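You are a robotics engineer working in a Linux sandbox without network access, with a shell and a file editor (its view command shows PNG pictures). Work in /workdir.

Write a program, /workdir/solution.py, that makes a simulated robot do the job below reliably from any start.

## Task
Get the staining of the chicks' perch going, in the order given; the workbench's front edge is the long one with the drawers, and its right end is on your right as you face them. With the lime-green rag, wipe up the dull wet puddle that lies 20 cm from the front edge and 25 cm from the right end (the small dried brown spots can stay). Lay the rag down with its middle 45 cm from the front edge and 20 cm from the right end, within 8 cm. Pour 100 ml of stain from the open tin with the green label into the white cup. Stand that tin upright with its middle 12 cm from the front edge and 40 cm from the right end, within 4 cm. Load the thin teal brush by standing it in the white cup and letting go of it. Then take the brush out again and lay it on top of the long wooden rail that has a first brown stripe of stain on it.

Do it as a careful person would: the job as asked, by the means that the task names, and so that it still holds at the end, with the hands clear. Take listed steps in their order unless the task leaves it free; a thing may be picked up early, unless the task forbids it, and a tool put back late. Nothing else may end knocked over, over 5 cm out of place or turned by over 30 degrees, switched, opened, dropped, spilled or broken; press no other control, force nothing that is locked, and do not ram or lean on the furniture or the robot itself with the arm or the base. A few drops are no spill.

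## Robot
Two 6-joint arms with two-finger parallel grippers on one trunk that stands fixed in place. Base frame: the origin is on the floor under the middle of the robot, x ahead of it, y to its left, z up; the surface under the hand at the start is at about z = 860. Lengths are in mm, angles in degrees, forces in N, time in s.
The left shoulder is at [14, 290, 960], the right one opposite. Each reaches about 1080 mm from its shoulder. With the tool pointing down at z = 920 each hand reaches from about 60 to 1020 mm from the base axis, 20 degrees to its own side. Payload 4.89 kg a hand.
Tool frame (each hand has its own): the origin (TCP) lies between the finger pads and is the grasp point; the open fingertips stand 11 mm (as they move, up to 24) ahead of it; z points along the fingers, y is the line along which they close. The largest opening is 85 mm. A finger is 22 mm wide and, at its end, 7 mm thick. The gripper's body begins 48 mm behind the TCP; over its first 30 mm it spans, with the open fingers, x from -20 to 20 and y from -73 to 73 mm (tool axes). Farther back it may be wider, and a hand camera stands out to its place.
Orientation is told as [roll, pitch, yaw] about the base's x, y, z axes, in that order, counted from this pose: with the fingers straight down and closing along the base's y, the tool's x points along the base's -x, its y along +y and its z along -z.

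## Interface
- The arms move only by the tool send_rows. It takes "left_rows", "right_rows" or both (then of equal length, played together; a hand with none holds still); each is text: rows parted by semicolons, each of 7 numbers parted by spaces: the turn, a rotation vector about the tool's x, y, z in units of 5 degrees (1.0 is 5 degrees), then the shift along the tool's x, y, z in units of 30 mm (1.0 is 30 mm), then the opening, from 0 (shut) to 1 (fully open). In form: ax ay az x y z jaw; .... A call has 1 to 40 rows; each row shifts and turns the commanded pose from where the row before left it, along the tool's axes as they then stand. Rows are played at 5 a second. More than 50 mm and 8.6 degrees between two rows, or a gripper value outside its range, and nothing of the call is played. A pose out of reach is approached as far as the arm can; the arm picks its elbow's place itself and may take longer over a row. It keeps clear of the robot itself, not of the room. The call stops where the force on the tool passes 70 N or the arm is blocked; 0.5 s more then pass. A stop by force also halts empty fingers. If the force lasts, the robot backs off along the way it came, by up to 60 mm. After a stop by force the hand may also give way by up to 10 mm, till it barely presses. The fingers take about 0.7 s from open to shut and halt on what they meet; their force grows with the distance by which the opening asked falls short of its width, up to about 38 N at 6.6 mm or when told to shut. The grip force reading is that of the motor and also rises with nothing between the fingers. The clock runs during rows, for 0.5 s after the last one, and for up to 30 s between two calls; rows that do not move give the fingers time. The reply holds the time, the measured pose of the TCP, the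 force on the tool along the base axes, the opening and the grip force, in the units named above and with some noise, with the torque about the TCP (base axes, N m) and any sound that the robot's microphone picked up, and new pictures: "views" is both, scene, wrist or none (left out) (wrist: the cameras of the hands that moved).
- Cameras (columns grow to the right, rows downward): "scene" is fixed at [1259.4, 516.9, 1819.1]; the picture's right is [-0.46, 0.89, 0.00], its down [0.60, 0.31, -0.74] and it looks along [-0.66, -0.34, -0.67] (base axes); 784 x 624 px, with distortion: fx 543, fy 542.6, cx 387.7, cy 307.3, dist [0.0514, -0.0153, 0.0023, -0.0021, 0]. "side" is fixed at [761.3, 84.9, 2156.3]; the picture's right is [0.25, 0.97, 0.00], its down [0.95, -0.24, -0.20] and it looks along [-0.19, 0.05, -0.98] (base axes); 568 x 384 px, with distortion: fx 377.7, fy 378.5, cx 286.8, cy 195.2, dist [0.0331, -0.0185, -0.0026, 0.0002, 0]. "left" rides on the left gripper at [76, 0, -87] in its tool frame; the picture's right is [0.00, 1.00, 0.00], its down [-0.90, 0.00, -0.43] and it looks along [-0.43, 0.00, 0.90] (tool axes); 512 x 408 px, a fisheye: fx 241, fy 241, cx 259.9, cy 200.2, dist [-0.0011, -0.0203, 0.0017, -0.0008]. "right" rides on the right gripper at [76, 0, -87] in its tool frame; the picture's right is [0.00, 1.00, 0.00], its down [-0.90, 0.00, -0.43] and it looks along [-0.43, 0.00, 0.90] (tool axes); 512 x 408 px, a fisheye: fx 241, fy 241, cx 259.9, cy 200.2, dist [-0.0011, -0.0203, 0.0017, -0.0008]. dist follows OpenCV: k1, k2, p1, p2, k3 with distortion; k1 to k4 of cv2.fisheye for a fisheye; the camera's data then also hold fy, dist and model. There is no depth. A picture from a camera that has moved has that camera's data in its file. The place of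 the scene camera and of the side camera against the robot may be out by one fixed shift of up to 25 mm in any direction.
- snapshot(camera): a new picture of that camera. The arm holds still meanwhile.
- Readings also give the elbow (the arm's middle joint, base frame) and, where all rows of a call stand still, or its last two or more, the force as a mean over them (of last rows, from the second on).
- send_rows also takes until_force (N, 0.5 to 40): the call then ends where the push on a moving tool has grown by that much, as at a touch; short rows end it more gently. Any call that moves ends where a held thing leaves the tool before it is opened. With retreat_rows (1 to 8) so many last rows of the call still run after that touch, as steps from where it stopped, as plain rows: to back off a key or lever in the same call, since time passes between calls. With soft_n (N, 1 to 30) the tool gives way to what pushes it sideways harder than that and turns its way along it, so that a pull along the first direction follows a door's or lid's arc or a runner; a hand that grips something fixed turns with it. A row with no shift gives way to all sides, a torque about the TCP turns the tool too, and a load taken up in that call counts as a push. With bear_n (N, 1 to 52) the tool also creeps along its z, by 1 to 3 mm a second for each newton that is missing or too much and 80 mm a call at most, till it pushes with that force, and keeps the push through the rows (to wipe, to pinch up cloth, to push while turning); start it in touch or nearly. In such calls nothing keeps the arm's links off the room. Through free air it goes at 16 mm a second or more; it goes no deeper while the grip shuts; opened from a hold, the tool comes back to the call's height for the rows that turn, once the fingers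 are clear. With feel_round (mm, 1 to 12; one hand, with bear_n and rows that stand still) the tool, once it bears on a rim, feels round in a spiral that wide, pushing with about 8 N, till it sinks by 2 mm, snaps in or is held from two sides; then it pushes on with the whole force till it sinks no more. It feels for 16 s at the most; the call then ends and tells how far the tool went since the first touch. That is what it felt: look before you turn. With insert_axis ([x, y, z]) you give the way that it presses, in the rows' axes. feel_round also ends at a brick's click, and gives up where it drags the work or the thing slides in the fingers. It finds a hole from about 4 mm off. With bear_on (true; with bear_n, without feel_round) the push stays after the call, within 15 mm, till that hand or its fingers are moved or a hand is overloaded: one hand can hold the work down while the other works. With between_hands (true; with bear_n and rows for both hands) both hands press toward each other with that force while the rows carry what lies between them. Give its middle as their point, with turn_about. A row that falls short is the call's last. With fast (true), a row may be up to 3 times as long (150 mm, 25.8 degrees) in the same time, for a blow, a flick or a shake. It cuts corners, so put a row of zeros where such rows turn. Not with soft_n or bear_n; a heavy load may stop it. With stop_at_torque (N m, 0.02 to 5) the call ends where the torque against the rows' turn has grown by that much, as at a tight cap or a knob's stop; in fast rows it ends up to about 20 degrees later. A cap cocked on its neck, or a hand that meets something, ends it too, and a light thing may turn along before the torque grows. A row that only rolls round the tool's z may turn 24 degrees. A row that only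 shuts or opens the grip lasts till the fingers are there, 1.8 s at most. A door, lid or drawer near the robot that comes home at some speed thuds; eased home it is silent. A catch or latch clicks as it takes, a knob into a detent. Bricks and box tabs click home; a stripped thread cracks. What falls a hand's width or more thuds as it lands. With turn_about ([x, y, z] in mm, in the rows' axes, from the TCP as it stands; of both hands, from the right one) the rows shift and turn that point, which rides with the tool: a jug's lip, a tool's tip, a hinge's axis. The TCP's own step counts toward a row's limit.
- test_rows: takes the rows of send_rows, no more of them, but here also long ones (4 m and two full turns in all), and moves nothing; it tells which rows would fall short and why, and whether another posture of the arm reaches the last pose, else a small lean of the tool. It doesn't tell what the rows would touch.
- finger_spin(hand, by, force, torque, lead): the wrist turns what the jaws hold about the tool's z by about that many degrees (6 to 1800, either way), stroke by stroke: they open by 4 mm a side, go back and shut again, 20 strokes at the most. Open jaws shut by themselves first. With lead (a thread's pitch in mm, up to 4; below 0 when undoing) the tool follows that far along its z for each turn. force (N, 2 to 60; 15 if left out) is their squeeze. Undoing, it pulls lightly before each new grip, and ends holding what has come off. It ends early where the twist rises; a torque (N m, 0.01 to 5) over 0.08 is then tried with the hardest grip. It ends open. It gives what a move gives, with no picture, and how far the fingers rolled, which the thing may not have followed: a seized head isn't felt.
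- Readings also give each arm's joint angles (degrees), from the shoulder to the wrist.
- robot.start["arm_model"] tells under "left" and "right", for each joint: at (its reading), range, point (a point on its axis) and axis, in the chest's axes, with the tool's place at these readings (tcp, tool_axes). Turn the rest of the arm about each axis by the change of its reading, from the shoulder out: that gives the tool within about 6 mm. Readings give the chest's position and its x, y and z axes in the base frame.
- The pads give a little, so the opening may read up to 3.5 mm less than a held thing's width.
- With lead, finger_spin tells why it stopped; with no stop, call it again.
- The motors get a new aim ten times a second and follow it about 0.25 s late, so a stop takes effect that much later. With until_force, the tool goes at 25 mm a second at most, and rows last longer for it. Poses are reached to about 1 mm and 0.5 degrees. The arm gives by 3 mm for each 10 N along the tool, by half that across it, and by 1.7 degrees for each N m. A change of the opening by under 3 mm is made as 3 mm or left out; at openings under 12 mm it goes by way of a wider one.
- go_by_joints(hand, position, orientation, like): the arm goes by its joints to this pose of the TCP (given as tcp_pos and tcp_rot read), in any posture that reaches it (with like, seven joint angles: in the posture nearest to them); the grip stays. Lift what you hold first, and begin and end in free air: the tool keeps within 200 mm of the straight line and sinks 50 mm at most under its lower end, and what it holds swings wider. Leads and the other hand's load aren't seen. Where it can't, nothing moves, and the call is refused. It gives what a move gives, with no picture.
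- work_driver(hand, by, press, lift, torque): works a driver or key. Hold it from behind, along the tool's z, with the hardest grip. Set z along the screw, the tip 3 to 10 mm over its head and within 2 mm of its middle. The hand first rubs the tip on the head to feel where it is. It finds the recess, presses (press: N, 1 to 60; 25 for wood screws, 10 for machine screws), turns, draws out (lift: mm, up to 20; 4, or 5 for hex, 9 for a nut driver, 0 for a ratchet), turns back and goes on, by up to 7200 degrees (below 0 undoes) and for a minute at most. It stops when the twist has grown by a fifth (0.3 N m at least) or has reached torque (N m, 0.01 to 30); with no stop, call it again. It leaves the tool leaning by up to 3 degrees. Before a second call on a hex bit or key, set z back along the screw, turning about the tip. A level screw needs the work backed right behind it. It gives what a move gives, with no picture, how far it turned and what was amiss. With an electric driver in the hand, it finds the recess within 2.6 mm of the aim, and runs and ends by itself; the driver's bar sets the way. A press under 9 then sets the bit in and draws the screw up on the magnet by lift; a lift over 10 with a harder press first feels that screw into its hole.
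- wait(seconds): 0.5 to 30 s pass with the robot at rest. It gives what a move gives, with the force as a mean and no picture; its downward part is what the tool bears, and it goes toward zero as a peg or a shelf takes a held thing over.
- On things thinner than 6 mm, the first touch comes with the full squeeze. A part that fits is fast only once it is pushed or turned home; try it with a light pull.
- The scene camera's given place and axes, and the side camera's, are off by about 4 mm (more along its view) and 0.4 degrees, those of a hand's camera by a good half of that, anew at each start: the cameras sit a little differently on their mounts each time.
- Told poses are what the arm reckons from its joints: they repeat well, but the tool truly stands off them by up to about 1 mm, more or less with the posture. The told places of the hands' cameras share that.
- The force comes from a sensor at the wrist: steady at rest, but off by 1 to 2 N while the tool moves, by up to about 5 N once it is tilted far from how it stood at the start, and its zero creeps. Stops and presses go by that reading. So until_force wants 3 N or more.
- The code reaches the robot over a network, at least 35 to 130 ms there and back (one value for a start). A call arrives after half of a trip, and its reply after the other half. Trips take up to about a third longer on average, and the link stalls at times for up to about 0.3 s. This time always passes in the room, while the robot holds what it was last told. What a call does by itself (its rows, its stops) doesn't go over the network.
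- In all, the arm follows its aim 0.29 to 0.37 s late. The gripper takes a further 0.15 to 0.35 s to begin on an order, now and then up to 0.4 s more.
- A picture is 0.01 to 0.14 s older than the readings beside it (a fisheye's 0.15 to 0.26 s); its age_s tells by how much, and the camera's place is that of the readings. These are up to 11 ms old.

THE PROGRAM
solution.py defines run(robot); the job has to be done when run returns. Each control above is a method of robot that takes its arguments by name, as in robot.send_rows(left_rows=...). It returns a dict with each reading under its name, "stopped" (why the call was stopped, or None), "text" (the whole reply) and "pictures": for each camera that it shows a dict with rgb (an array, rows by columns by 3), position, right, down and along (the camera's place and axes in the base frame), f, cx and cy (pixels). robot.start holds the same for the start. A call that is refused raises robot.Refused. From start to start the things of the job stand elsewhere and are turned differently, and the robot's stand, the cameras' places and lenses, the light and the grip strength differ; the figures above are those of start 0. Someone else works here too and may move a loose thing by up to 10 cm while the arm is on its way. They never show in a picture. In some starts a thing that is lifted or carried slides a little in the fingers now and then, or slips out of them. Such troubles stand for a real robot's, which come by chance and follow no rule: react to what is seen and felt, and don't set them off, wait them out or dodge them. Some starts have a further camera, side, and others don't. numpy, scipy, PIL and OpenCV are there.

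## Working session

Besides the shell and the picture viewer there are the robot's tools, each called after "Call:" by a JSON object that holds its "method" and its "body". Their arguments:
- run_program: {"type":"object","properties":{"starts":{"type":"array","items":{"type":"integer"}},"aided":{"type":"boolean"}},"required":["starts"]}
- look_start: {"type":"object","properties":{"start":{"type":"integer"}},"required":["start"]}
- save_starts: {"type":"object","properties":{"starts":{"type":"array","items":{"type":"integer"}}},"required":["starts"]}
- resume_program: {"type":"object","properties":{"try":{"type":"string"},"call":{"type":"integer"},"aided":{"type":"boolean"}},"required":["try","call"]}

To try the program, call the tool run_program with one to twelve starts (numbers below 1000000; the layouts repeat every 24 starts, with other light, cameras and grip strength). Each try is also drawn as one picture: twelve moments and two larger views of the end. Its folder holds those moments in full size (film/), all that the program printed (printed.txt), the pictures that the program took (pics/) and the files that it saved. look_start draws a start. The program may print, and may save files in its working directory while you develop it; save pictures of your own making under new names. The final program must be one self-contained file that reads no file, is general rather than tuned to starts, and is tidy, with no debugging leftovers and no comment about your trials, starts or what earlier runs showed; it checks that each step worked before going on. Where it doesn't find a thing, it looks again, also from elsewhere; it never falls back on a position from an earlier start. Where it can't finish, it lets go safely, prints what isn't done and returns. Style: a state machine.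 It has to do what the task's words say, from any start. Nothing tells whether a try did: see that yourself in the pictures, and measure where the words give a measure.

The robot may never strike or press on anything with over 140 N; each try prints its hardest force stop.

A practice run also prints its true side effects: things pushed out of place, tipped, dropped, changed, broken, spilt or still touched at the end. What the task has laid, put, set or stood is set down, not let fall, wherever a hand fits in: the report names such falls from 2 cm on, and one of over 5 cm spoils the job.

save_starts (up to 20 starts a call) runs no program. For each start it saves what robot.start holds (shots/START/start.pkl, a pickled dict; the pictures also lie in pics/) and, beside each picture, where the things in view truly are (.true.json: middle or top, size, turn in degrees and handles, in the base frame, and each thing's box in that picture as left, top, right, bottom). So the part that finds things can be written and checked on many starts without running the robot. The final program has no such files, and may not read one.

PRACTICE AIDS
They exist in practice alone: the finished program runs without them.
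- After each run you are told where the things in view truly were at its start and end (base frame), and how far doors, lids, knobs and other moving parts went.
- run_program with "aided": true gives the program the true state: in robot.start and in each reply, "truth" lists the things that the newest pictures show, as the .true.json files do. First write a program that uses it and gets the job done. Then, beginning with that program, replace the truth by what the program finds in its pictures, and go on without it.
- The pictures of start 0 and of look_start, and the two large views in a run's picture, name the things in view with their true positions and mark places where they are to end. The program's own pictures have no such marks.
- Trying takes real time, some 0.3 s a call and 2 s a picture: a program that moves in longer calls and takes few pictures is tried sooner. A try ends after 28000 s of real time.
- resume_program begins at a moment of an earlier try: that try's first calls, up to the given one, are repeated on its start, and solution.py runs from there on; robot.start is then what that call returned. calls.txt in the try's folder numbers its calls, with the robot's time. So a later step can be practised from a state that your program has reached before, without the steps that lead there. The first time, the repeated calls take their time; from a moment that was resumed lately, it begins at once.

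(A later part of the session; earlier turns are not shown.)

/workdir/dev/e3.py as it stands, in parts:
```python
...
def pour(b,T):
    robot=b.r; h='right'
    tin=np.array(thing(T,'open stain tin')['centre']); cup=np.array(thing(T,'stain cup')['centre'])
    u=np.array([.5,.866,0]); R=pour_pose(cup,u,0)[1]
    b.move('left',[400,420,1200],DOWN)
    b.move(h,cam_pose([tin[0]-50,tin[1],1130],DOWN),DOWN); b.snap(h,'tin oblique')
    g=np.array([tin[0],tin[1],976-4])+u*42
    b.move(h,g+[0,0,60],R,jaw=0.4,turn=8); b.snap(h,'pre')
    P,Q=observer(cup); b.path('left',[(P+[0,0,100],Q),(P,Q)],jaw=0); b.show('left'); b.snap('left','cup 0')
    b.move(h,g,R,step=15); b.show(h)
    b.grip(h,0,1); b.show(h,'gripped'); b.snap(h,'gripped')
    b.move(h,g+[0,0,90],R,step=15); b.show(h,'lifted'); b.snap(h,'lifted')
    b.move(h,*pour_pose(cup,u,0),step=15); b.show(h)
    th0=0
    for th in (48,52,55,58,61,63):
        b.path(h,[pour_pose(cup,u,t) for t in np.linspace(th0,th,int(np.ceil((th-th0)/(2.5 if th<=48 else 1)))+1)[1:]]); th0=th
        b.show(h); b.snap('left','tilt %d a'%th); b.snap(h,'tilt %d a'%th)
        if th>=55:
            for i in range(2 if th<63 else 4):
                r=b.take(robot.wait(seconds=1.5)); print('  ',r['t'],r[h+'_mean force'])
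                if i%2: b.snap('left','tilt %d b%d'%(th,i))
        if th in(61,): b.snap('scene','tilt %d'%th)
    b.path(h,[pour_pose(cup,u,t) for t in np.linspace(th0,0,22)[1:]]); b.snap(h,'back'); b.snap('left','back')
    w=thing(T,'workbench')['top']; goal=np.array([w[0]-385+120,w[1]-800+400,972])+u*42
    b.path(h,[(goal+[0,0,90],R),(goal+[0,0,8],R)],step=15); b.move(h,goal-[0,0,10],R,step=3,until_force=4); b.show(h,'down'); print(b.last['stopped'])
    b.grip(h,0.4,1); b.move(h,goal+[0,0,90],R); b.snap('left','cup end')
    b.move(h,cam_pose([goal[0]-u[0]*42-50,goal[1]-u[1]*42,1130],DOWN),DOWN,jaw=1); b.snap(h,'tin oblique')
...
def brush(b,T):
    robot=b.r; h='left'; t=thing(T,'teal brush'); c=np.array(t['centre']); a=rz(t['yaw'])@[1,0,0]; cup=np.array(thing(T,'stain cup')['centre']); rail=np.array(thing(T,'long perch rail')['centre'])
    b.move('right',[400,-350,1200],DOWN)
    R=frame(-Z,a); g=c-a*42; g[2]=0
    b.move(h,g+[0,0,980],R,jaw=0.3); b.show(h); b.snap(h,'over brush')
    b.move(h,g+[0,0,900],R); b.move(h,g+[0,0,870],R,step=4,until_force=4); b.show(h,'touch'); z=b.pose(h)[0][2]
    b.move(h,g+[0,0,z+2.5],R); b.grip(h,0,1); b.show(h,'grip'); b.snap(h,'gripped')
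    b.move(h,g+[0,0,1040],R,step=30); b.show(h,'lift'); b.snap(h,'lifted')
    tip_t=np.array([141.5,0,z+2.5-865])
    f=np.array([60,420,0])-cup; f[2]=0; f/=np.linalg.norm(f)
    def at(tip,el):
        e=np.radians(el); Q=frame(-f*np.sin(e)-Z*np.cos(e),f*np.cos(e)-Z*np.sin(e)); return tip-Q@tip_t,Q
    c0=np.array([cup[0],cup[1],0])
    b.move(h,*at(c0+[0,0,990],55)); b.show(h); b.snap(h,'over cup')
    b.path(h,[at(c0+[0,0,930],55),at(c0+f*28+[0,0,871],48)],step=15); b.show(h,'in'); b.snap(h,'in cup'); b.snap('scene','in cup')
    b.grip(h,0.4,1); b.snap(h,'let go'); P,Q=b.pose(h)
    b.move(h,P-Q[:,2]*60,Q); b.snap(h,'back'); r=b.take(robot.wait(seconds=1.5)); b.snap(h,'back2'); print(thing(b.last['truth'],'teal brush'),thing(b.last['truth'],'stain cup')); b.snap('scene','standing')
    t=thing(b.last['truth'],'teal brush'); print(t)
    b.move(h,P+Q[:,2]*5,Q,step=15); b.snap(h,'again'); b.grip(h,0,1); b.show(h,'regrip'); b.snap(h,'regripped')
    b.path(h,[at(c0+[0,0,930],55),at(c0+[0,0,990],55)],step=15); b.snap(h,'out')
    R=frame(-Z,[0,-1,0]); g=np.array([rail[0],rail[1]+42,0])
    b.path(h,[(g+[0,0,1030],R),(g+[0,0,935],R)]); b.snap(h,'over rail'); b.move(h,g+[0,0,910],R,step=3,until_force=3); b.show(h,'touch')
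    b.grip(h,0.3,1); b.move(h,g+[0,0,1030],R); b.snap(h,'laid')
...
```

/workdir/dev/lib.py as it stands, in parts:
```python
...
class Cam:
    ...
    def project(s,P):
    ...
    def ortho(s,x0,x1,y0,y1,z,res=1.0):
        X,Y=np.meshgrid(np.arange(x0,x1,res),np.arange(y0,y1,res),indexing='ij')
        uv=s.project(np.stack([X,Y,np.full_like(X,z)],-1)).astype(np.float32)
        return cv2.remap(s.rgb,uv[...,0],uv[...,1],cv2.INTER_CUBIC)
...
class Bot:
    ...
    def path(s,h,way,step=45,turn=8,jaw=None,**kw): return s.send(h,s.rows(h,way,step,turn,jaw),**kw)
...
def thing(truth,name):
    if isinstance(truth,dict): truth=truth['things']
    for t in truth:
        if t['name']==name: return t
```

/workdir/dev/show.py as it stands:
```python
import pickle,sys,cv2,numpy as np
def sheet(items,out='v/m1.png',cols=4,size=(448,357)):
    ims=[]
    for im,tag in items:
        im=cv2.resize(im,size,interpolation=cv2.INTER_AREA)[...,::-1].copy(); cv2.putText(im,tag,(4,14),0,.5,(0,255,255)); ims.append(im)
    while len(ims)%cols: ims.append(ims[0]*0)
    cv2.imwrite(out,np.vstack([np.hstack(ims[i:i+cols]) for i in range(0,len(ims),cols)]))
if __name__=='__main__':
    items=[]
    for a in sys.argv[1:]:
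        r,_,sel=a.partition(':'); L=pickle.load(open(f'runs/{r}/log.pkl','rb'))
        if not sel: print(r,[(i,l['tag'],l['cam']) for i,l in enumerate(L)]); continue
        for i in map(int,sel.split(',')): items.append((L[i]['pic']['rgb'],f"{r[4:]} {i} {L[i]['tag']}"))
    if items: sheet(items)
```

View /workdir/v/m1.png

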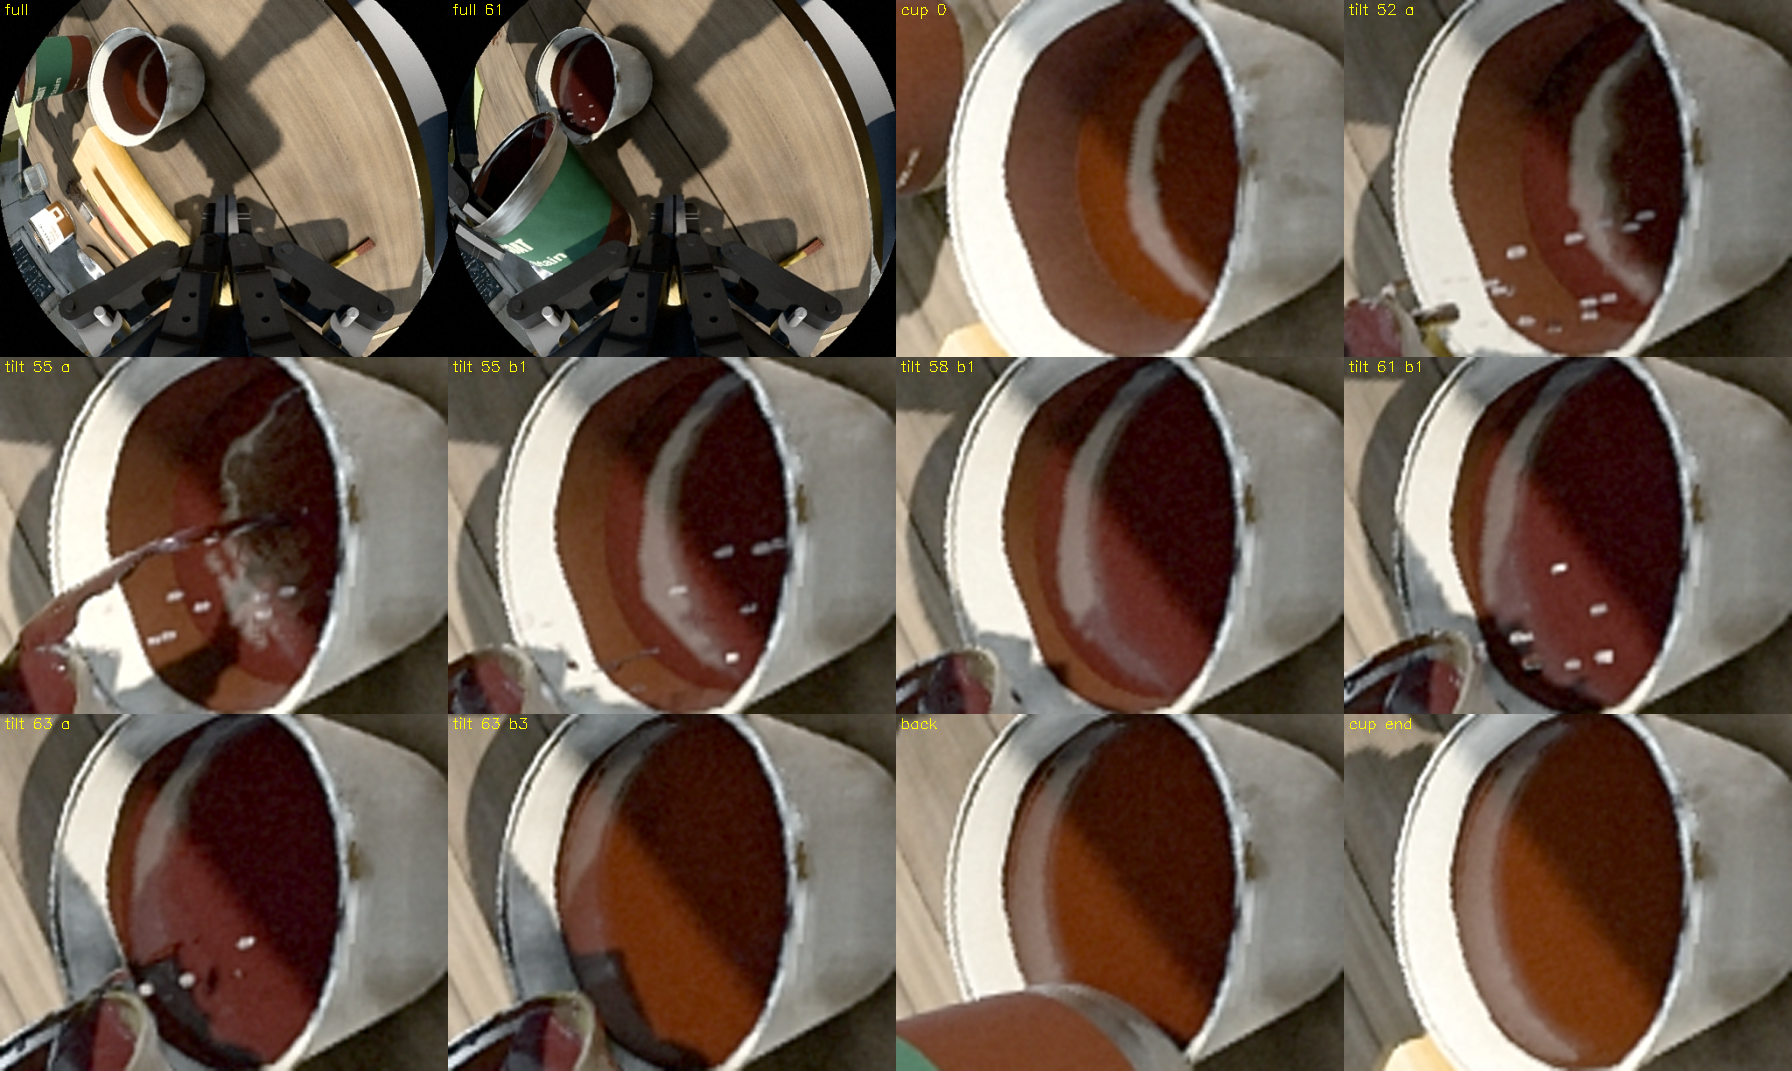

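```bash
cd /workdir; cat > dev/a3.py <<'E'
import sys; sys.path.insert(0,'dev')
from lib import *
from scipy.ndimage import map_coordinates, gaussian_filter1d
from scipy.optimize import least_squares
np.set_printoptions(precision=2,suppress=True,linewidth=200)
def samp(c,P):
    uv=c.project(P).astype(np.float32); sh=uv.shape[:-1]; uv=uv.reshape(sh[0],-1,2)
    return cv2.remap(c.rgb.astype(np.float32),uv[...,0],uv[...,1],cv2.INTER_CUBIC).reshape(*sh,3)
def polar(c,ctr,z,rs,az):
    A,Rr=np.meshgrid(np.radians(az),rs,indexing='ij'); return samp(c,np.stack([ctr[0]+Rr*np.cos(A),ctr[1]+Rr*np.sin(A),np.full_like(A,z)],-1))
def outer(c,ctr,z,r,az):
    ctr=np.array(ctr,float)
    for it in range(3):
        rs=np.arange(r-4,r+4,.1); p=polar(c,ctr,z,rs,az).min(-1); g=gaussian_filter1d(p,3,axis=1,order=1); e=rs[g.argmin(1)]
        a=np.radians(az); M=np.c_[np.cos(a),np.sin(a),np.ones(len(a))]
        x=least_squares(lambda x:M@x-e,[0,0,r],loss='soft_l1',f_scale=.2).x; ctr+=x[:2]
    return ctr,x[2],np.median(np.abs(M@x-e))
if __name__=='__main__':
    L3=pickle.load(open('runs/003_start0/log.pkl','rb')); L5=pickle.load(open('runs/005_start0/log.pkl','rb'))
    az=np.arange(0,360,4.)
    for l in L3+[L5[0],L5[26]]:
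        c=Cam(l['pic'])
        if l['tag'].startswith('cup') or l['tag'] in('tin top','tin oblique'):
            tin=l['tag'].startswith('tin'); o=thing(l['truth'],'open stain tin' if tin else 'stain cup')['centre']; z=976 if tin else 932
            ctr,r,res=outer(c,o[:2],z,44 if tin else 48.5,az); print(l['tag'],c.pos,ctr,round(r,2),round(res,2))
            if 'top' in l['tag']:
                rs=np.arange(25,52,.5); p=polar(c,ctr,z,rs,np.arange(-30,31,5.)).mean(0); print(np.c_[rs,p].astype(float).round(1)[::1].T)
E
python3 dev/a3.py
```

```text
tin top [ 482.3  -96.2 1180.6] [482.38 -94.78] 44.84 0.3
[[ 25.   25.5  26.   26.5  27.   27.5  28.   28.5  29.   29.5  30.   30.5  31.   31.5  32.   32.5  33.   33.5  34.   34.5  35.   35.5  36.   36.5  37.   37.5  38.   38.5  39.   39.5  40.   40.5
   41.   41.5  42.   42.5  43.   43.5  44.   44.5  45.   45.5  46.   46.5  47.   47.5  48.   48.5  49.   49.5  50.   50.5  51.   51.5]
 [ 76.5  76.1  75.7  75.4  75.   74.3  73.8  73.3  71.8  69.3  64.3  60.8  68.2 103.4 161.6 193.1 173.4 125.3  83.4  69.2  74.3  78.5  80.3  80.7  81.1  81.5  80.7  78.   72.4  69.5  88.3 134.2
  192.6 237.2 256.2 254.3 252.6 252.9 253.9 229.2 172.9 108.8  75.5  66.9  73.6  79.5  82.8  84.4  84.8  84.7  84.3  83.   81.3  80.3]
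 [ 25.2  25.2  25.3  25.4  25.5  25.4  25.3  25.2  24.9  23.8  21.7  22.2  35.8  77.5 141.5 176.7 157.8 108.2  63.8  46.7  50.   53.1  54.6  54.6  54.5  54.7  54.2  52.3  48.6  49.5  72.9 123.6
  187.1 236.1 257.1 255.5 253.9 254.1 255.2 230.8 174.5 109.4  74.7  64.5  70.1  75.2  78.3  79.8  80.1  80.   79.7  78.5  76.8  75.5]
 [  2.7   2.9   3.2   3.5   3.7   3.5   3.7   4.5   5.6   6.3   6.9  10.   25.4  68.  132.6 167.9 148.4  98.2  53.6  36.3  39.4  42.2  43.3  43.2  43.1  43.2  42.4  40.1  35.7  35.7  58.7 109.5
  175.2 228.6 252.6 250.7 248.3 248.2 248.  220.2 160.7  93.7  58.   46.9  51.7  56.5  59.4  60.6  60.5  60.4  60.3  59.3  57.8  56.8]]
tin oblique [ 412.9  -96.4 1131.5] [480.11 -96.52] 43.81 0.43
cup top [ 381.1   47.4 1180.6] [379.84  46.91] 49.21 0.21
[[ 25.   25.5  26.   26.5  27.   27.5  28.   28.5  29.   29.5  30.   30.5  31.   31.5  32.   32.5  33.   33.5  34.   34.5  35.   35.5  36.   36.5  37.   37.5  38.   38.5  39.   39.5  40.   40.5
   41.   41.5  42.   42.5  43.   43.5  44.   44.5  45.   45.5  46.   46.5  47.   47.5  48.   48.5  49.   49.5  50.   50.5  51.   51.5]
 [ 79.6  79.   78.4  78.   77.8  77.6  77.3  77.   76.7  76.1  75.3  74.1  72.2  69.4  65.   63.8  69.1  88.7 134.2 185.3 205.5 181.1 136.6 103.8  86.8  84.2  86.3  85.6  87.   99.5 131.8 182.7
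  227.1 252.6 257.9 256.6 255.  254.4 254.2 254.4 254.6 254.6 254.5 254.7 255.5 258.5 255.2 229.  176.9 119.6  75.4  53.7  51.5  55.4]
 [ 28.9  28.8  28.7  28.9  29.1  29.2  29.3  29.5  29.8  30.   30.   29.7  28.8  27.8  25.4  27.6  37.7  62.3 113.6 169.5 192.4 167.4 120.7  85.4  65.8  61.6  63.2  63.3  66.7  82.1 117.8 172.8
  221.3 250.7 257.9 256.9 255.1 254.4 254.3 254.5 254.7 254.7 254.6 254.8 255.6 258.8 256.1 230.4 178.  119.5  73.5  50.1  46.6  49.5]
 [  4.9   4.6   4.5   4.6   4.7   4.7   5.    5.5   6.    6.4   6.6   7.1   7.3   8.2   8.2  12.9  24.9  50.6 102.9 159.1 181.9 156.8 109.7  74.3  54.4  49.8  51.   50.4  53.3  68.2 103.4 158.8
  209.4 242.5 252.2 251.8 250.2 250.3 251.  251.6 252.1 252.1 251.9 252.2 253.1 256.2 251.7 222.5 166.5 105.5  58.   33.5  29.1  31.5]]
cup top close [ 381.8   46.8 1111.9] [381.33  45.51] 49.11 0.18
[[ 25.   25.5  26.   26.5  27.   27.5  28.   28.5  29.   29.5  30.   30.5  31.   31.5  32.   32.5  33.   33.5  34.   34.5  35.   35.5  36.   36.5  37.   37.5  38.   38.5  39.   39.5  40.   40.5
   41.   41.5  42.   42.5  43.   43.5  44.   44.5  45.   45.5  46.   46.5  47.   47.5  48.   48.5  49.   49.5  50.   50.5  51.   51.5]
 [ 89.2  88.9  88.4  87.6  87.1  86.2  85.7  85.5  84.8  83.6  81.8  80.1  77.3  70.4  71.4 103.1 171.7 218.3 185.2 125.1  94.5  89.   95.4 100.4 102.  100.3  95.4  96.4 116.7 167.3 222.9 255.7
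  256.  255.  254.3 254.4 254.7 254.6 254.4 254.4 254.5 254.4 254.5 254.6 254.7 256.1 258.4 240.2 182.  108.3  61.6  58.6  62.5  67.5]
 [ 33.1  32.9  32.6  32.3  32.3  32.4  32.6  32.8  33.   32.9  32.4  32.4  32.1  29.4  36.   75.4 154.1 206.9 171.2 105.9  71.4  63.2  67.5  71.7  73.2  71.6  68.   72.1  96.9 154.5 217.3 255.
  256.1 255.2 254.5 254.6 254.8 254.7 254.6 254.7 254.6 254.3 254.3 254.7 254.9 256.2 258.4 240.4 181.9 106.6  57.5  53.   56.   60.6]
 [  5.9   6.1   6.    5.9   6.1   6.1   6.4   6.8   6.9   7.3   8.5  11.2  14.2  14.7  23.9  65.1 144.5 196.9 160.   93.6  58.4  49.6  53.8  57.4  58.2  56.2  52.3  55.9  80.1 140.  208.2 250.6
  253.  253.5 253.9 254.3 254.6 254.5 254.5 254.6 254.4 254.3 254.3 254.3 254.  255.4 258.1 235.  168.6  89.9  38.8  33.1  34.9  38.8]]
cup oblique [ 311.7   45.3 1131.7] [381.14  45.06] 49.26 0.16
tin oblique [ 432.7  -95.5 1130.9] [481.25 -94.34] 44.0 0.47
tin oblique [ 280.9 -131.2 1130.4] [ 331.04 -130.07] 44.86 0.24
```

```bash
cd /workdir; cat > dev/a4.py <<'E'
import sys; sys.path.insert(0,'dev')
from a3 import *
L3=pickle.load(open('runs/003_start0/log.pkl','rb')); L5=pickle.load(open('runs/005_start0/log.pkl','rb'))
c=Cam(L5[2]['pic']); 
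far=np.degrees(np.arctan2(47-c.pos[1],381-c.pos[0])); print(c.pos,far)
ctr,r,res=outer(c,(381,47),932,49,far+np.arange(-105,106,3.)); print(ctr,r,res)
# outer silhouette of the cone: distance of the axis from silhouette rays
im=c.rgb.astype(float)
tiles=[]
for z in (932,915,900,885,870,861):
    rs=np.arange(34,56,.5); 
    out=[]
    for s in(-1,1):
        d=np.hypot(*(c.pos[:2]-ctr)); a=far+s*np.degrees(np.pi-np.arccos(44/d)+0.16*(c.pos[2]-z)/d*-1)
        p=polar(c,ctr,z,rs,np.array([a,a])).mean(0); g=np.abs(gaussian_filter1d(p,1,axis=0,order=1)).sum(1); out.append((rs[g.argmax()],g.max().round()))
    print(z,out)
def wall(c,ctr,zs,az,rf):
    A,Zs=np.meshgrid(np.radians(az),zs); Rr=rf(Zs); return samp(c,np.stack([ctr[0]+Rr*np.cos(A),ctr[1]+Rr*np.sin(A),Zs],-1))
zs=np.arange(940,835,-.25); az=far+np.arange(-80,80,.4)
for i in(2,14,25):
    c=Cam(L5[i]['pic']); w=np.clip(wall(c,ctr,zs,az,lambda z:46.5-.14*(932-z)),0,255); w=(255*(w/255)**.6).astype(np.uint8)
    for z in range(840,941,10): y=int((940-z)*4); cv2.line(w,(0,y),(8,y),(0,255,255)); cv2.putText(w,str(z),(10,y+4),0,.35,(0,255,255))
    tiles.append(w)
t2=[]
for l,ct in((L3[1],(480.11,-96.52)),(L5[0],(481.25,-94.34)),(L5[26],(331.04,-130.07))):
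    c=Cam(l['pic']); w=np.clip(wall(c,ct,zs+44,np.arange(-80,80,.4),lambda z:41.5+0*z),0,255); w=(255*(w/255)**.6).astype(np.uint8)
    for z in range(890,981,10): y=int((984-z)*4); cv2.line(w,(0,y),(8,y),(0,255,255)); cv2.putText(w,str(z),(10,y+4),0,.35,(0,255,255))
    t2.append(w)
cv2.imwrite('v/m1.png',np.vstack([np.hstack(tiles),np.hstack(t2)])[...,::-1])
E
python3 dev/a4.py
```

```text
[ 275.6  127.6 1050. ] -37.40535663140856
[381.66  45.09] 49.54416575748464 0.1596946419648404
932 [(np.float64(37.5), np.float32(151.0)), (np.float64(39.0), np.float32(135.0))]
915 [(np.float64(44.5), np.float32(90.0)), (np.float64(50.0), np.float32(169.0))]
900 [(np.float64(43.0), np.float32(121.0)), (np.float64(42.5), np.float32(184.0))]
885 [(np.float64(46.5), np.float32(106.0)), (np.float64(46.0), np.float32(115.0))]
870 [(np.float64(45.0), np.float32(110.0)), (np.float64(44.5), np.float32(109.0))]
861 [(np.float64(44.0), np.float32(78.0)), (np.float64(44.0), np.float32(92.0))]
```

View /workdir/v/m1.png

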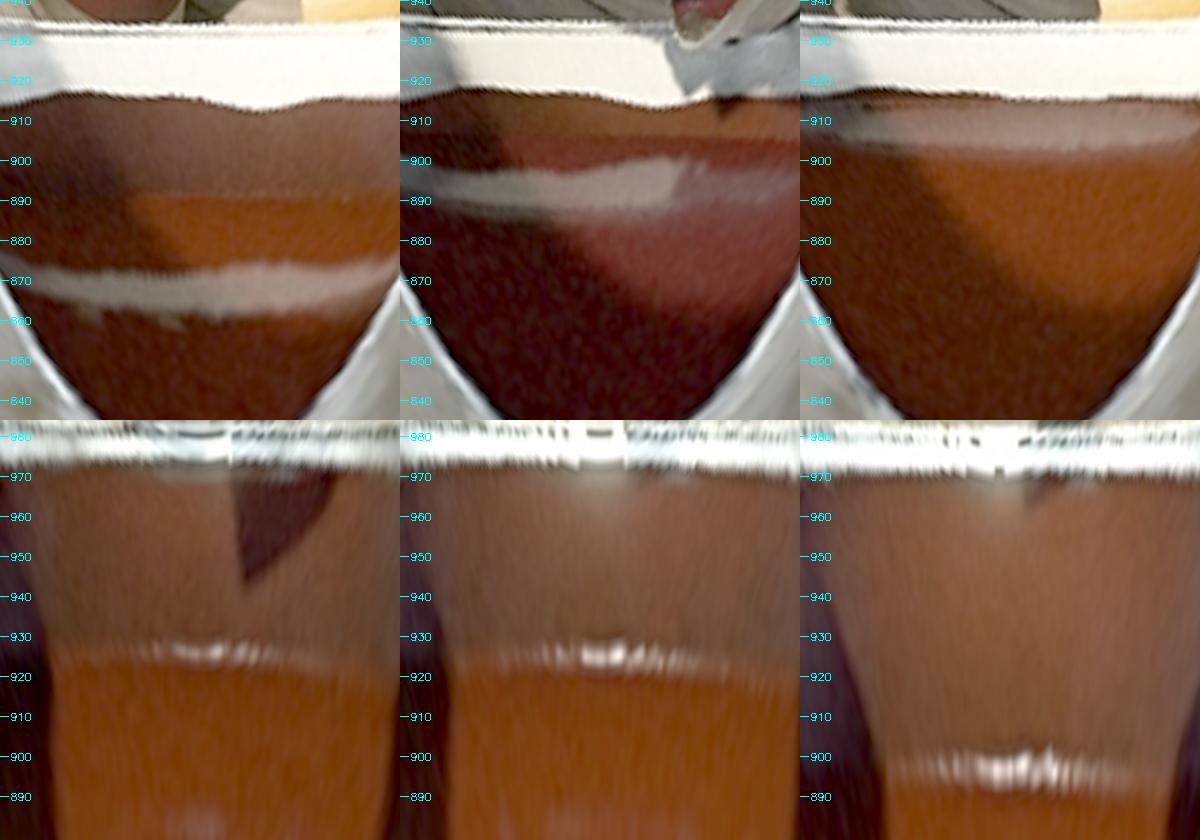

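```bash
cd /workdir; cat > dev/a5.py <<'E'
import sys; sys.path.insert(0,'dev')
from a3 import *
L3=pickle.load(open('runs/003_start0/log.pkl','rb')); L5=pickle.load(open('runs/005_start0/log.pkl','rb'))
def edge(c,ctr,z,az,r0,r1,f,sign):
    rs=np.arange(r0,r1,.05); p=f(polar(c,ctr,z,rs,az)); g=sign*gaussian_filter1d(p,8,axis=1,order=1); e=rs[g.argmax(1)]
    a=np.radians(az); return np.c_[ctr[0]+e*np.cos(a),ctr[1]+e*np.sin(a),np.full(len(a),z)],e
def hit(c,P,ctr,r):
    # z where the ray through P leaves the vertical cylinder r
    d=P-c.pos; o=c.pos[:2]-ctr; A=(d[:,:2]**2).sum(1); B=d[:,:2]@o; C=o@o-r*r
    t=(-B+np.sqrt(B*B-A*C))/A; return c.pos[2]+t*d[:,2]
c=Cam(L5[2]['pic']); far=-37.4
ctr,r,_=outer(c,(381,47),932,49,far+np.arange(-115,116,3.)); print(ctr,r)
_,e=edge(c,ctr,932,far+180+np.arange(-50,51,10.),42,50,lambda p:p[...,2],1); print('near inner',e)
rs=np.arange(38,53,.5); print(np.c_[rs,polar(c,ctr,932,rs,far+np.arange(-10,11,5.)).mean(0)[:,2],polar(c,ctr,932,rs,far+180+np.arange(-10,11,5.)).mean(0)[:,2]].T.round(1))
def wall(c,ctr,zs,az,rf):
    A,Zs=np.meshgrid(np.radians(az),zs,indexing='ij'); Rr=rf(Zs); P=np.stack([ctr[0]+Rr*np.cos(A),ctr[1]+Rr*np.sin(A),Zs],-1); return samp(c,P),P
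az=far+np.arange(-10,50,2.)
def wedge(c,z0,z1,f,sign):
    zs=np.arange(z0,z1,.05); w,P=wall(c,ctr,zs,az,lambda z:46.5-.14*(932-z)); g=sign*gaussian_filter1d(f(w),10,axis=1,order=1); k=g.argmax(1); return P[np.arange(len(az)),k]
for i,(l0,l1),(m0,m1),(n0,n1) in((2,(886,896),(869,880),(855,868)),(14,(902,909),(893,902),(882,892))):
    c=Cam(L5[i]['pic'])
    if i==14: az=far+np.arange(-25,15,2.)
    coat=wedge(c,908,922,lambda p:p[...,2],1); lev=wedge(c,l0,l1,(lambda p:p[...,2]) if i==2 else (lambda p:p[...,1]-p[...,2]),1); mir=wedge(c,m0,m1,lambda p:p[...,2],-1); mr=wedge(c,n0,n1,lambda p:p[...,2],1)
    for rc in(43,44,45,46,47):
        zc=hit(c,coat,ctr,rc); zm=hit(c,mir,ctr,rc); zl=np.median((zc+zm)/2)
        rr=np.arange(36,50,.05); k=np.argmin([abs(np.median(hit(c,lev,ctr,x))-zl) for x in rr])
        print(i,'r coat',rc,'z coat',np.median(zc).round(2),'level',zl.round(2),'r level',rr[k].round(2),'rim mirror level',((np.median(hit(c,mr,ctr,47))+932)/2).round(2))
for l in L3[2:5]:
    c=Cam(l['pic']); ct,r,_=outer(c,(381,47),932,49,np.arange(0,360,4.)); a=np.arange(0,360,6.) if 'top' in l['tag'] else np.arange(-60,60,6.)
    P,e=edge(c,ct,932,a,33 if 'obl' in l['tag'] else 37.5,43,lambda p:p[...,2],1); print(l['tag'],[(rc,np.median(hit(c,P,ct,rc)).round(1)) for rc in(42,43,44,45,46)])
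    if 'top' in l['tag']:
        P,e=edge(c,ct,932,np.arange(120,240,6.),32,38,lambda p:p[...,2],-1); print('   level',[(rc,np.median(hit(c,P,ct,rc)).round(1)) for rc in(40,41,42,43,44)])
E
python3 dev/a5.py | sed 's/np.float64//g'
```

```text
[381.62  45.07] 49.56624577098646
near inner [47.05 47.85 48.1  48.15 48.15 48.75 48.55 48.5  48.3  48.1  47.3 ]
[[ 38.   38.5  39.   39.5  40.   40.5  41.   41.5  42.   42.5  43.   43.5  44.   44.5  45.   45.5  46.   46.5  47.   47.5  48.   48.5  49.   49.5  50.   50.5  51.   51.5  52.   52.5]
 [236.7 236.9 237.2 237.5 237.8 238.2 238.8 239.7 240.9 241.6 241.3 239.  232.1 218.7 201.9 188.6 185.5 195.4 212.4 230.9 243.2 240.  210.8 163.1 107.3  64.   38.6  34.2  39.5  43.7]
 [  1.4   1.    0.4   0.4   0.8   1.    0.8   0.6   0.3   0.5   1.    1.4   1.9   1.5   0.7   0.7   1.    0.9  -0.2   4.3  28.2  71.6  99.6 105.8 104.1 101.7 100.9  95.8  95.6  93.1]]
2 r coat 43 z coat 915.21 level 891.42 r level 39.9 rim mirror level 891.15
2 r coat 44 z coat 914.37 level 890.47 r level 40.85 rim mirror level 891.15
2 r coat 45 z coat 913.49 level 889.52 r level 41.8 rim mirror level 891.15
2 r coat 46 z coat 912.6 level 888.52 r level 42.85 rim mirror level 891.15
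2 r coat 47 z coat 911.76 level 887.61 r level 43.8 rim mirror level 891.15
14 r coat 43 z coat 917.91 level 907.0 r level 41.5 rim mirror level 907.02
14 r coat 44 z coat 917.14 level 906.16 r level 42.5 rim mirror level 907.02
14 r coat 45 z coat 916.37 level 905.33 r level 43.55 rim mirror level 907.02
14 r coat 46 z coat 915.6 level 904.49 r level 44.55 rim mirror level 907.02
14 r coat 47 z coat 914.83 level 903.68 r level 45.55 rim mirror level 907.02
cup top [(42, (925.9)), (43, (919.9)), (44, (913.8)), (45, (907.7)), (46, (901.7))]
   level [(40, (904.2)), (41, (897.5)), (42, (890.8)), (43, (884.1)), (44, (877.4))]
cup top close [(42, (923.3)), (43, (918.9)), (44, (914.4)), (45, (909.9)), (46, (905.3))]
   level [(40, (898.9)), (41, (893.6)), (42, (888.3)), (43, (883.1)), (44, (877.8))]
cup oblique [(42, (918.8)), (43, (916.8)), (44, (914.9)), (45, (913.0)), (46, (910.7))]
```

```bash
cd /workdir; python3 dev/show.py 005_start3:0,1,3,4,6,8,9,13 005_start0:1,4,16,0
```

```text
(no output)
```

View /workdir/v/m1.png

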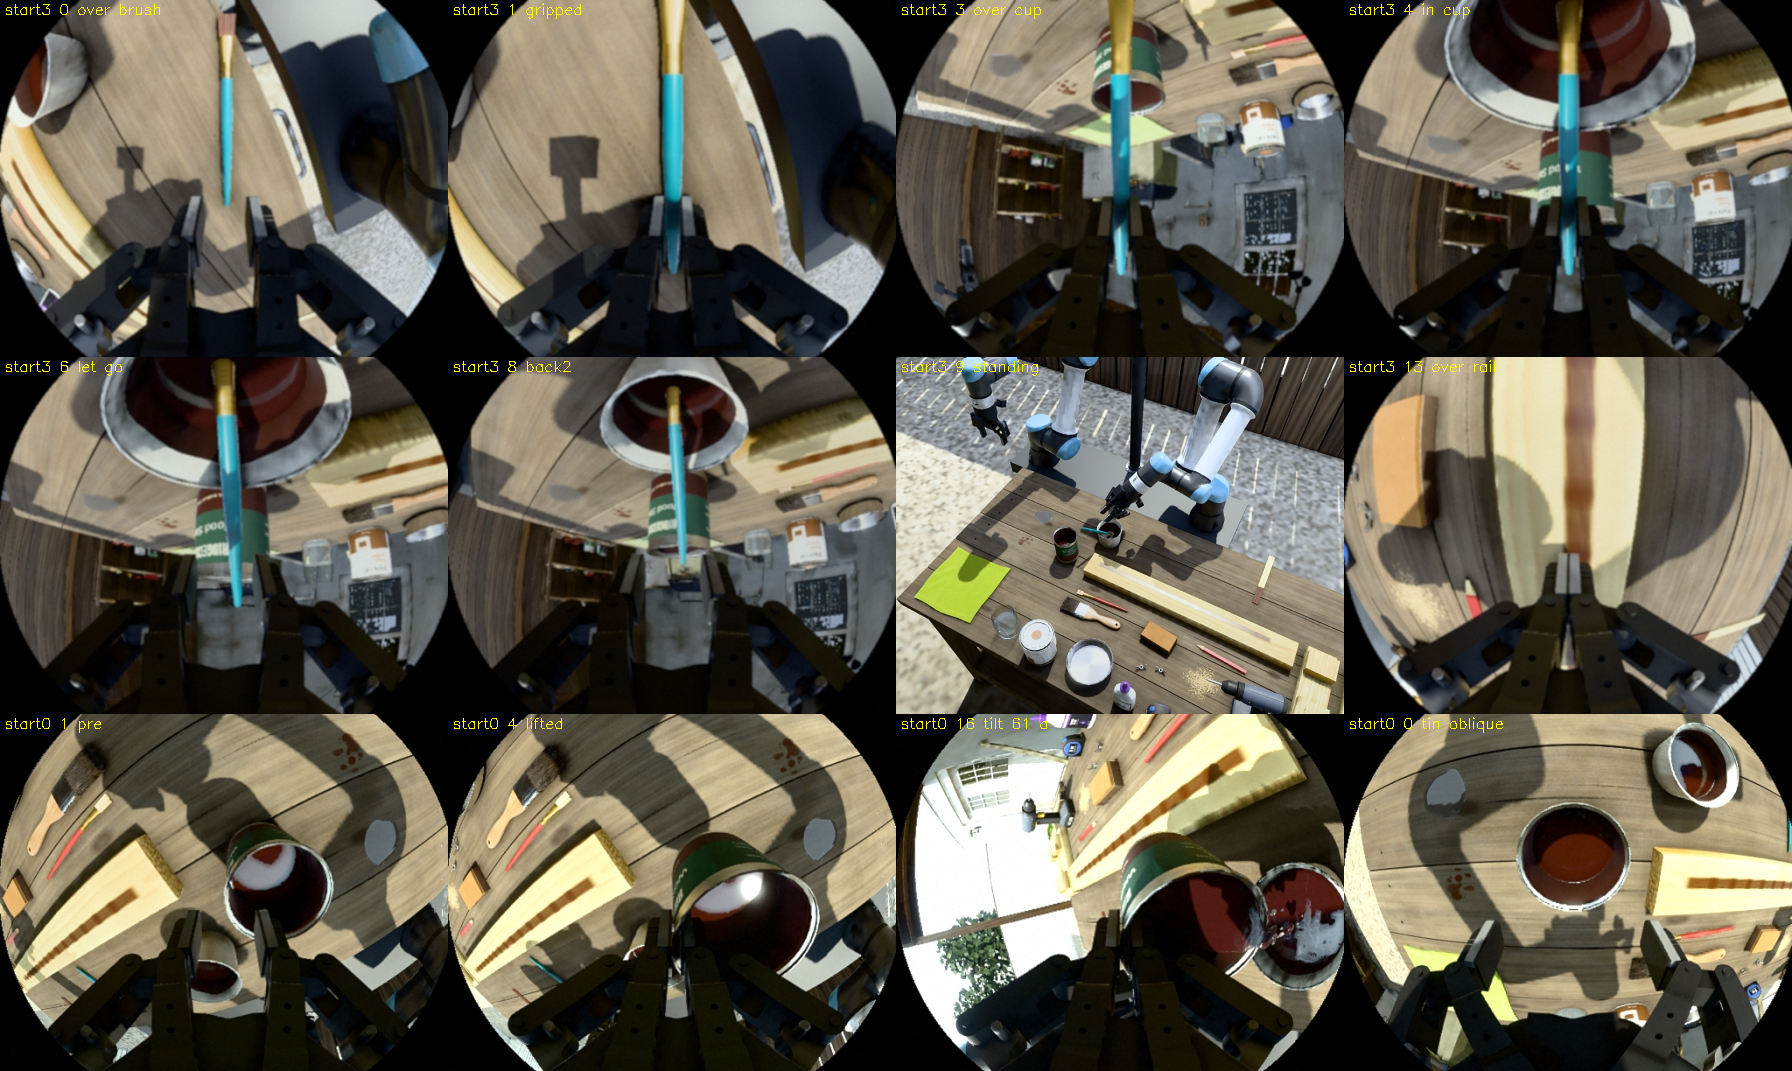

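```bash
cd /workdir; cat > dev/data.py <<'E'
import pickle,glob,json,numpy as np
def start(s):
    d=pickle.load(open(f'/workdir/shots/{s}/start.pkl','rb')); th={}
    for f in glob.glob(f'/workdir/shots/{s}/pics/*.true.json'):
        for t in json.load(open(f))['things']: th[t['name']]=t
    return d,th
E
python3 - <<'E'
import sys; sys.path.insert(0,'dev')
from lib import *; from data import *
t=[]
for s in(1,2,3,7,9,10,13,15,16,17,19,21,24,27,28):
    d,th=start(s); im=Cam(d['pictures']['right']).ortho(0,1000,-800,200,860,3); cv2.putText(im,str(s),(2,12),0,.45,(255,0,0)); t.append(im)
cv2.imwrite('v/m1.png',np.vstack([np.hstack(t[i:i+5]) for i in(0,5,10)])[...,::-1])
for s in range(24):
    d,th=start(s); w=th['workbench']['top']; c=np.array([w[0]-385,w[1]-800]); f=lambda n:(np.array(th[n]['centre'][:2])-c).astype(int).tolist()
    print(s,c,'tin',f('open stain tin'),'cup',f('stain cup'),'brush',f('teal brush'),th['teal brush']['yaw'],'rail',f('long perch rail'),th['long perch rail']['yaw'])
E
```

```text
0 [ 210. -530.] tin [272, 435] cup [171, 577] brush [164, 866] -164.0 rail [330, 930] -90.0
1 [ 260. -580.] tin [320, 440] cup [155, 586] brush [132, 815] -36.0 rail [330, 930] -90.0
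2 [ 310. -530.] tin [320, 440] cup [192, 539] brush [159, 847] -106.0 rail [330, 930] -90.0
3 [ 210. -430.] tin [320, 440] cup [183, 553] brush [42, 698] -116.0 rail [330, 930] -90.0
4 [ 210. -530.] tin [240, 437] cup [180, 580] brush [140, 728] 44.0 rail [330, 930] -90.0
5 [ 260. -480.] tin [303, 449] cup [192, 613] brush [123, 798] -42.0 rail [330, 930] -90.0
6 [ 210. -480.] tin [320, 440] cup [172, 543] brush [76, 800] -145.0 rail [330, 930] -90.0
7 [ 310. -630.] tin [320, 440] cup [115, 579] brush [72, 686] -159.0 rail [330, 930] -90.0
8 [ 360. -430.] tin [255, 446] cup [193, 619] brush [173, 832] -152.0 rail [330, 930] -90.0
9 [ 210. -580.] tin [319, 426] cup [167, 577] brush [141, 863] 59.0 rail [330, 930] -90.0
10 [ 360. -480.] tin [297, 475] cup [155, 574] brush [91, 753] -178.0 rail [330, 930] -90.0
11 [ 260. -530.] tin [240, 422] cup [159, 609] brush [129, 872] -120.0 rail [330, 930] -90.0
12 [ 210. -530.] tin [315, 450] cup [174, 624] brush [140, 887] 167.0 rail [330, 930] -90.0
13 [ 210. -430.] tin [283, 424] cup [217, 553] brush [124, 827] -148.0 rail [330, 930] -90.0
14 [ 360. -580.] tin [288, 465] cup [156, 539] brush [104, 828] 154.0 rail [309, 922] 94.0
15 [ 210. -580.] tin [247, 455] cup [158, 605] brush [124, 814] -107.0 rail [317, 925] -92.0
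16 [ 260. -480.] tin [320, 440] cup [188, 546] brush [119, 849] -136.0 rail [330, 930] -90.0
17 [ 210. -430.] tin [245, 423] cup [184, 618] brush [161, 811] 177.0 rail [330, 930] -90.0
18 [ 210. -480.] tin [251, 421] cup [162, 596] brush [132, 827] -135.0 rail [330, 930] -90.0
19 [ 210. -430.] tin [281, 460] cup [185, 608] brush [79, 857] -1.0 rail [330, 930] -90.0
20 [ 210. -480.] tin [263, 442] cup [180, 580] brush [143, 887] -104.0 rail [330, 930] -90.0
21 [ 310. -630.] tin [269, 429] cup [216, 594] brush [66, 769] -153.0 rail [330, 930] -90.0
22 [ 210. -530.] tin [295, 462] cup [199, 604] brush [121, 797] -47.0 rail [363, 935] 91.0
23 [ 260. -580.] tin [292, 456] cup [133, 569] brush [39, 680] -91.0 rail [267, 920] -92.0
```

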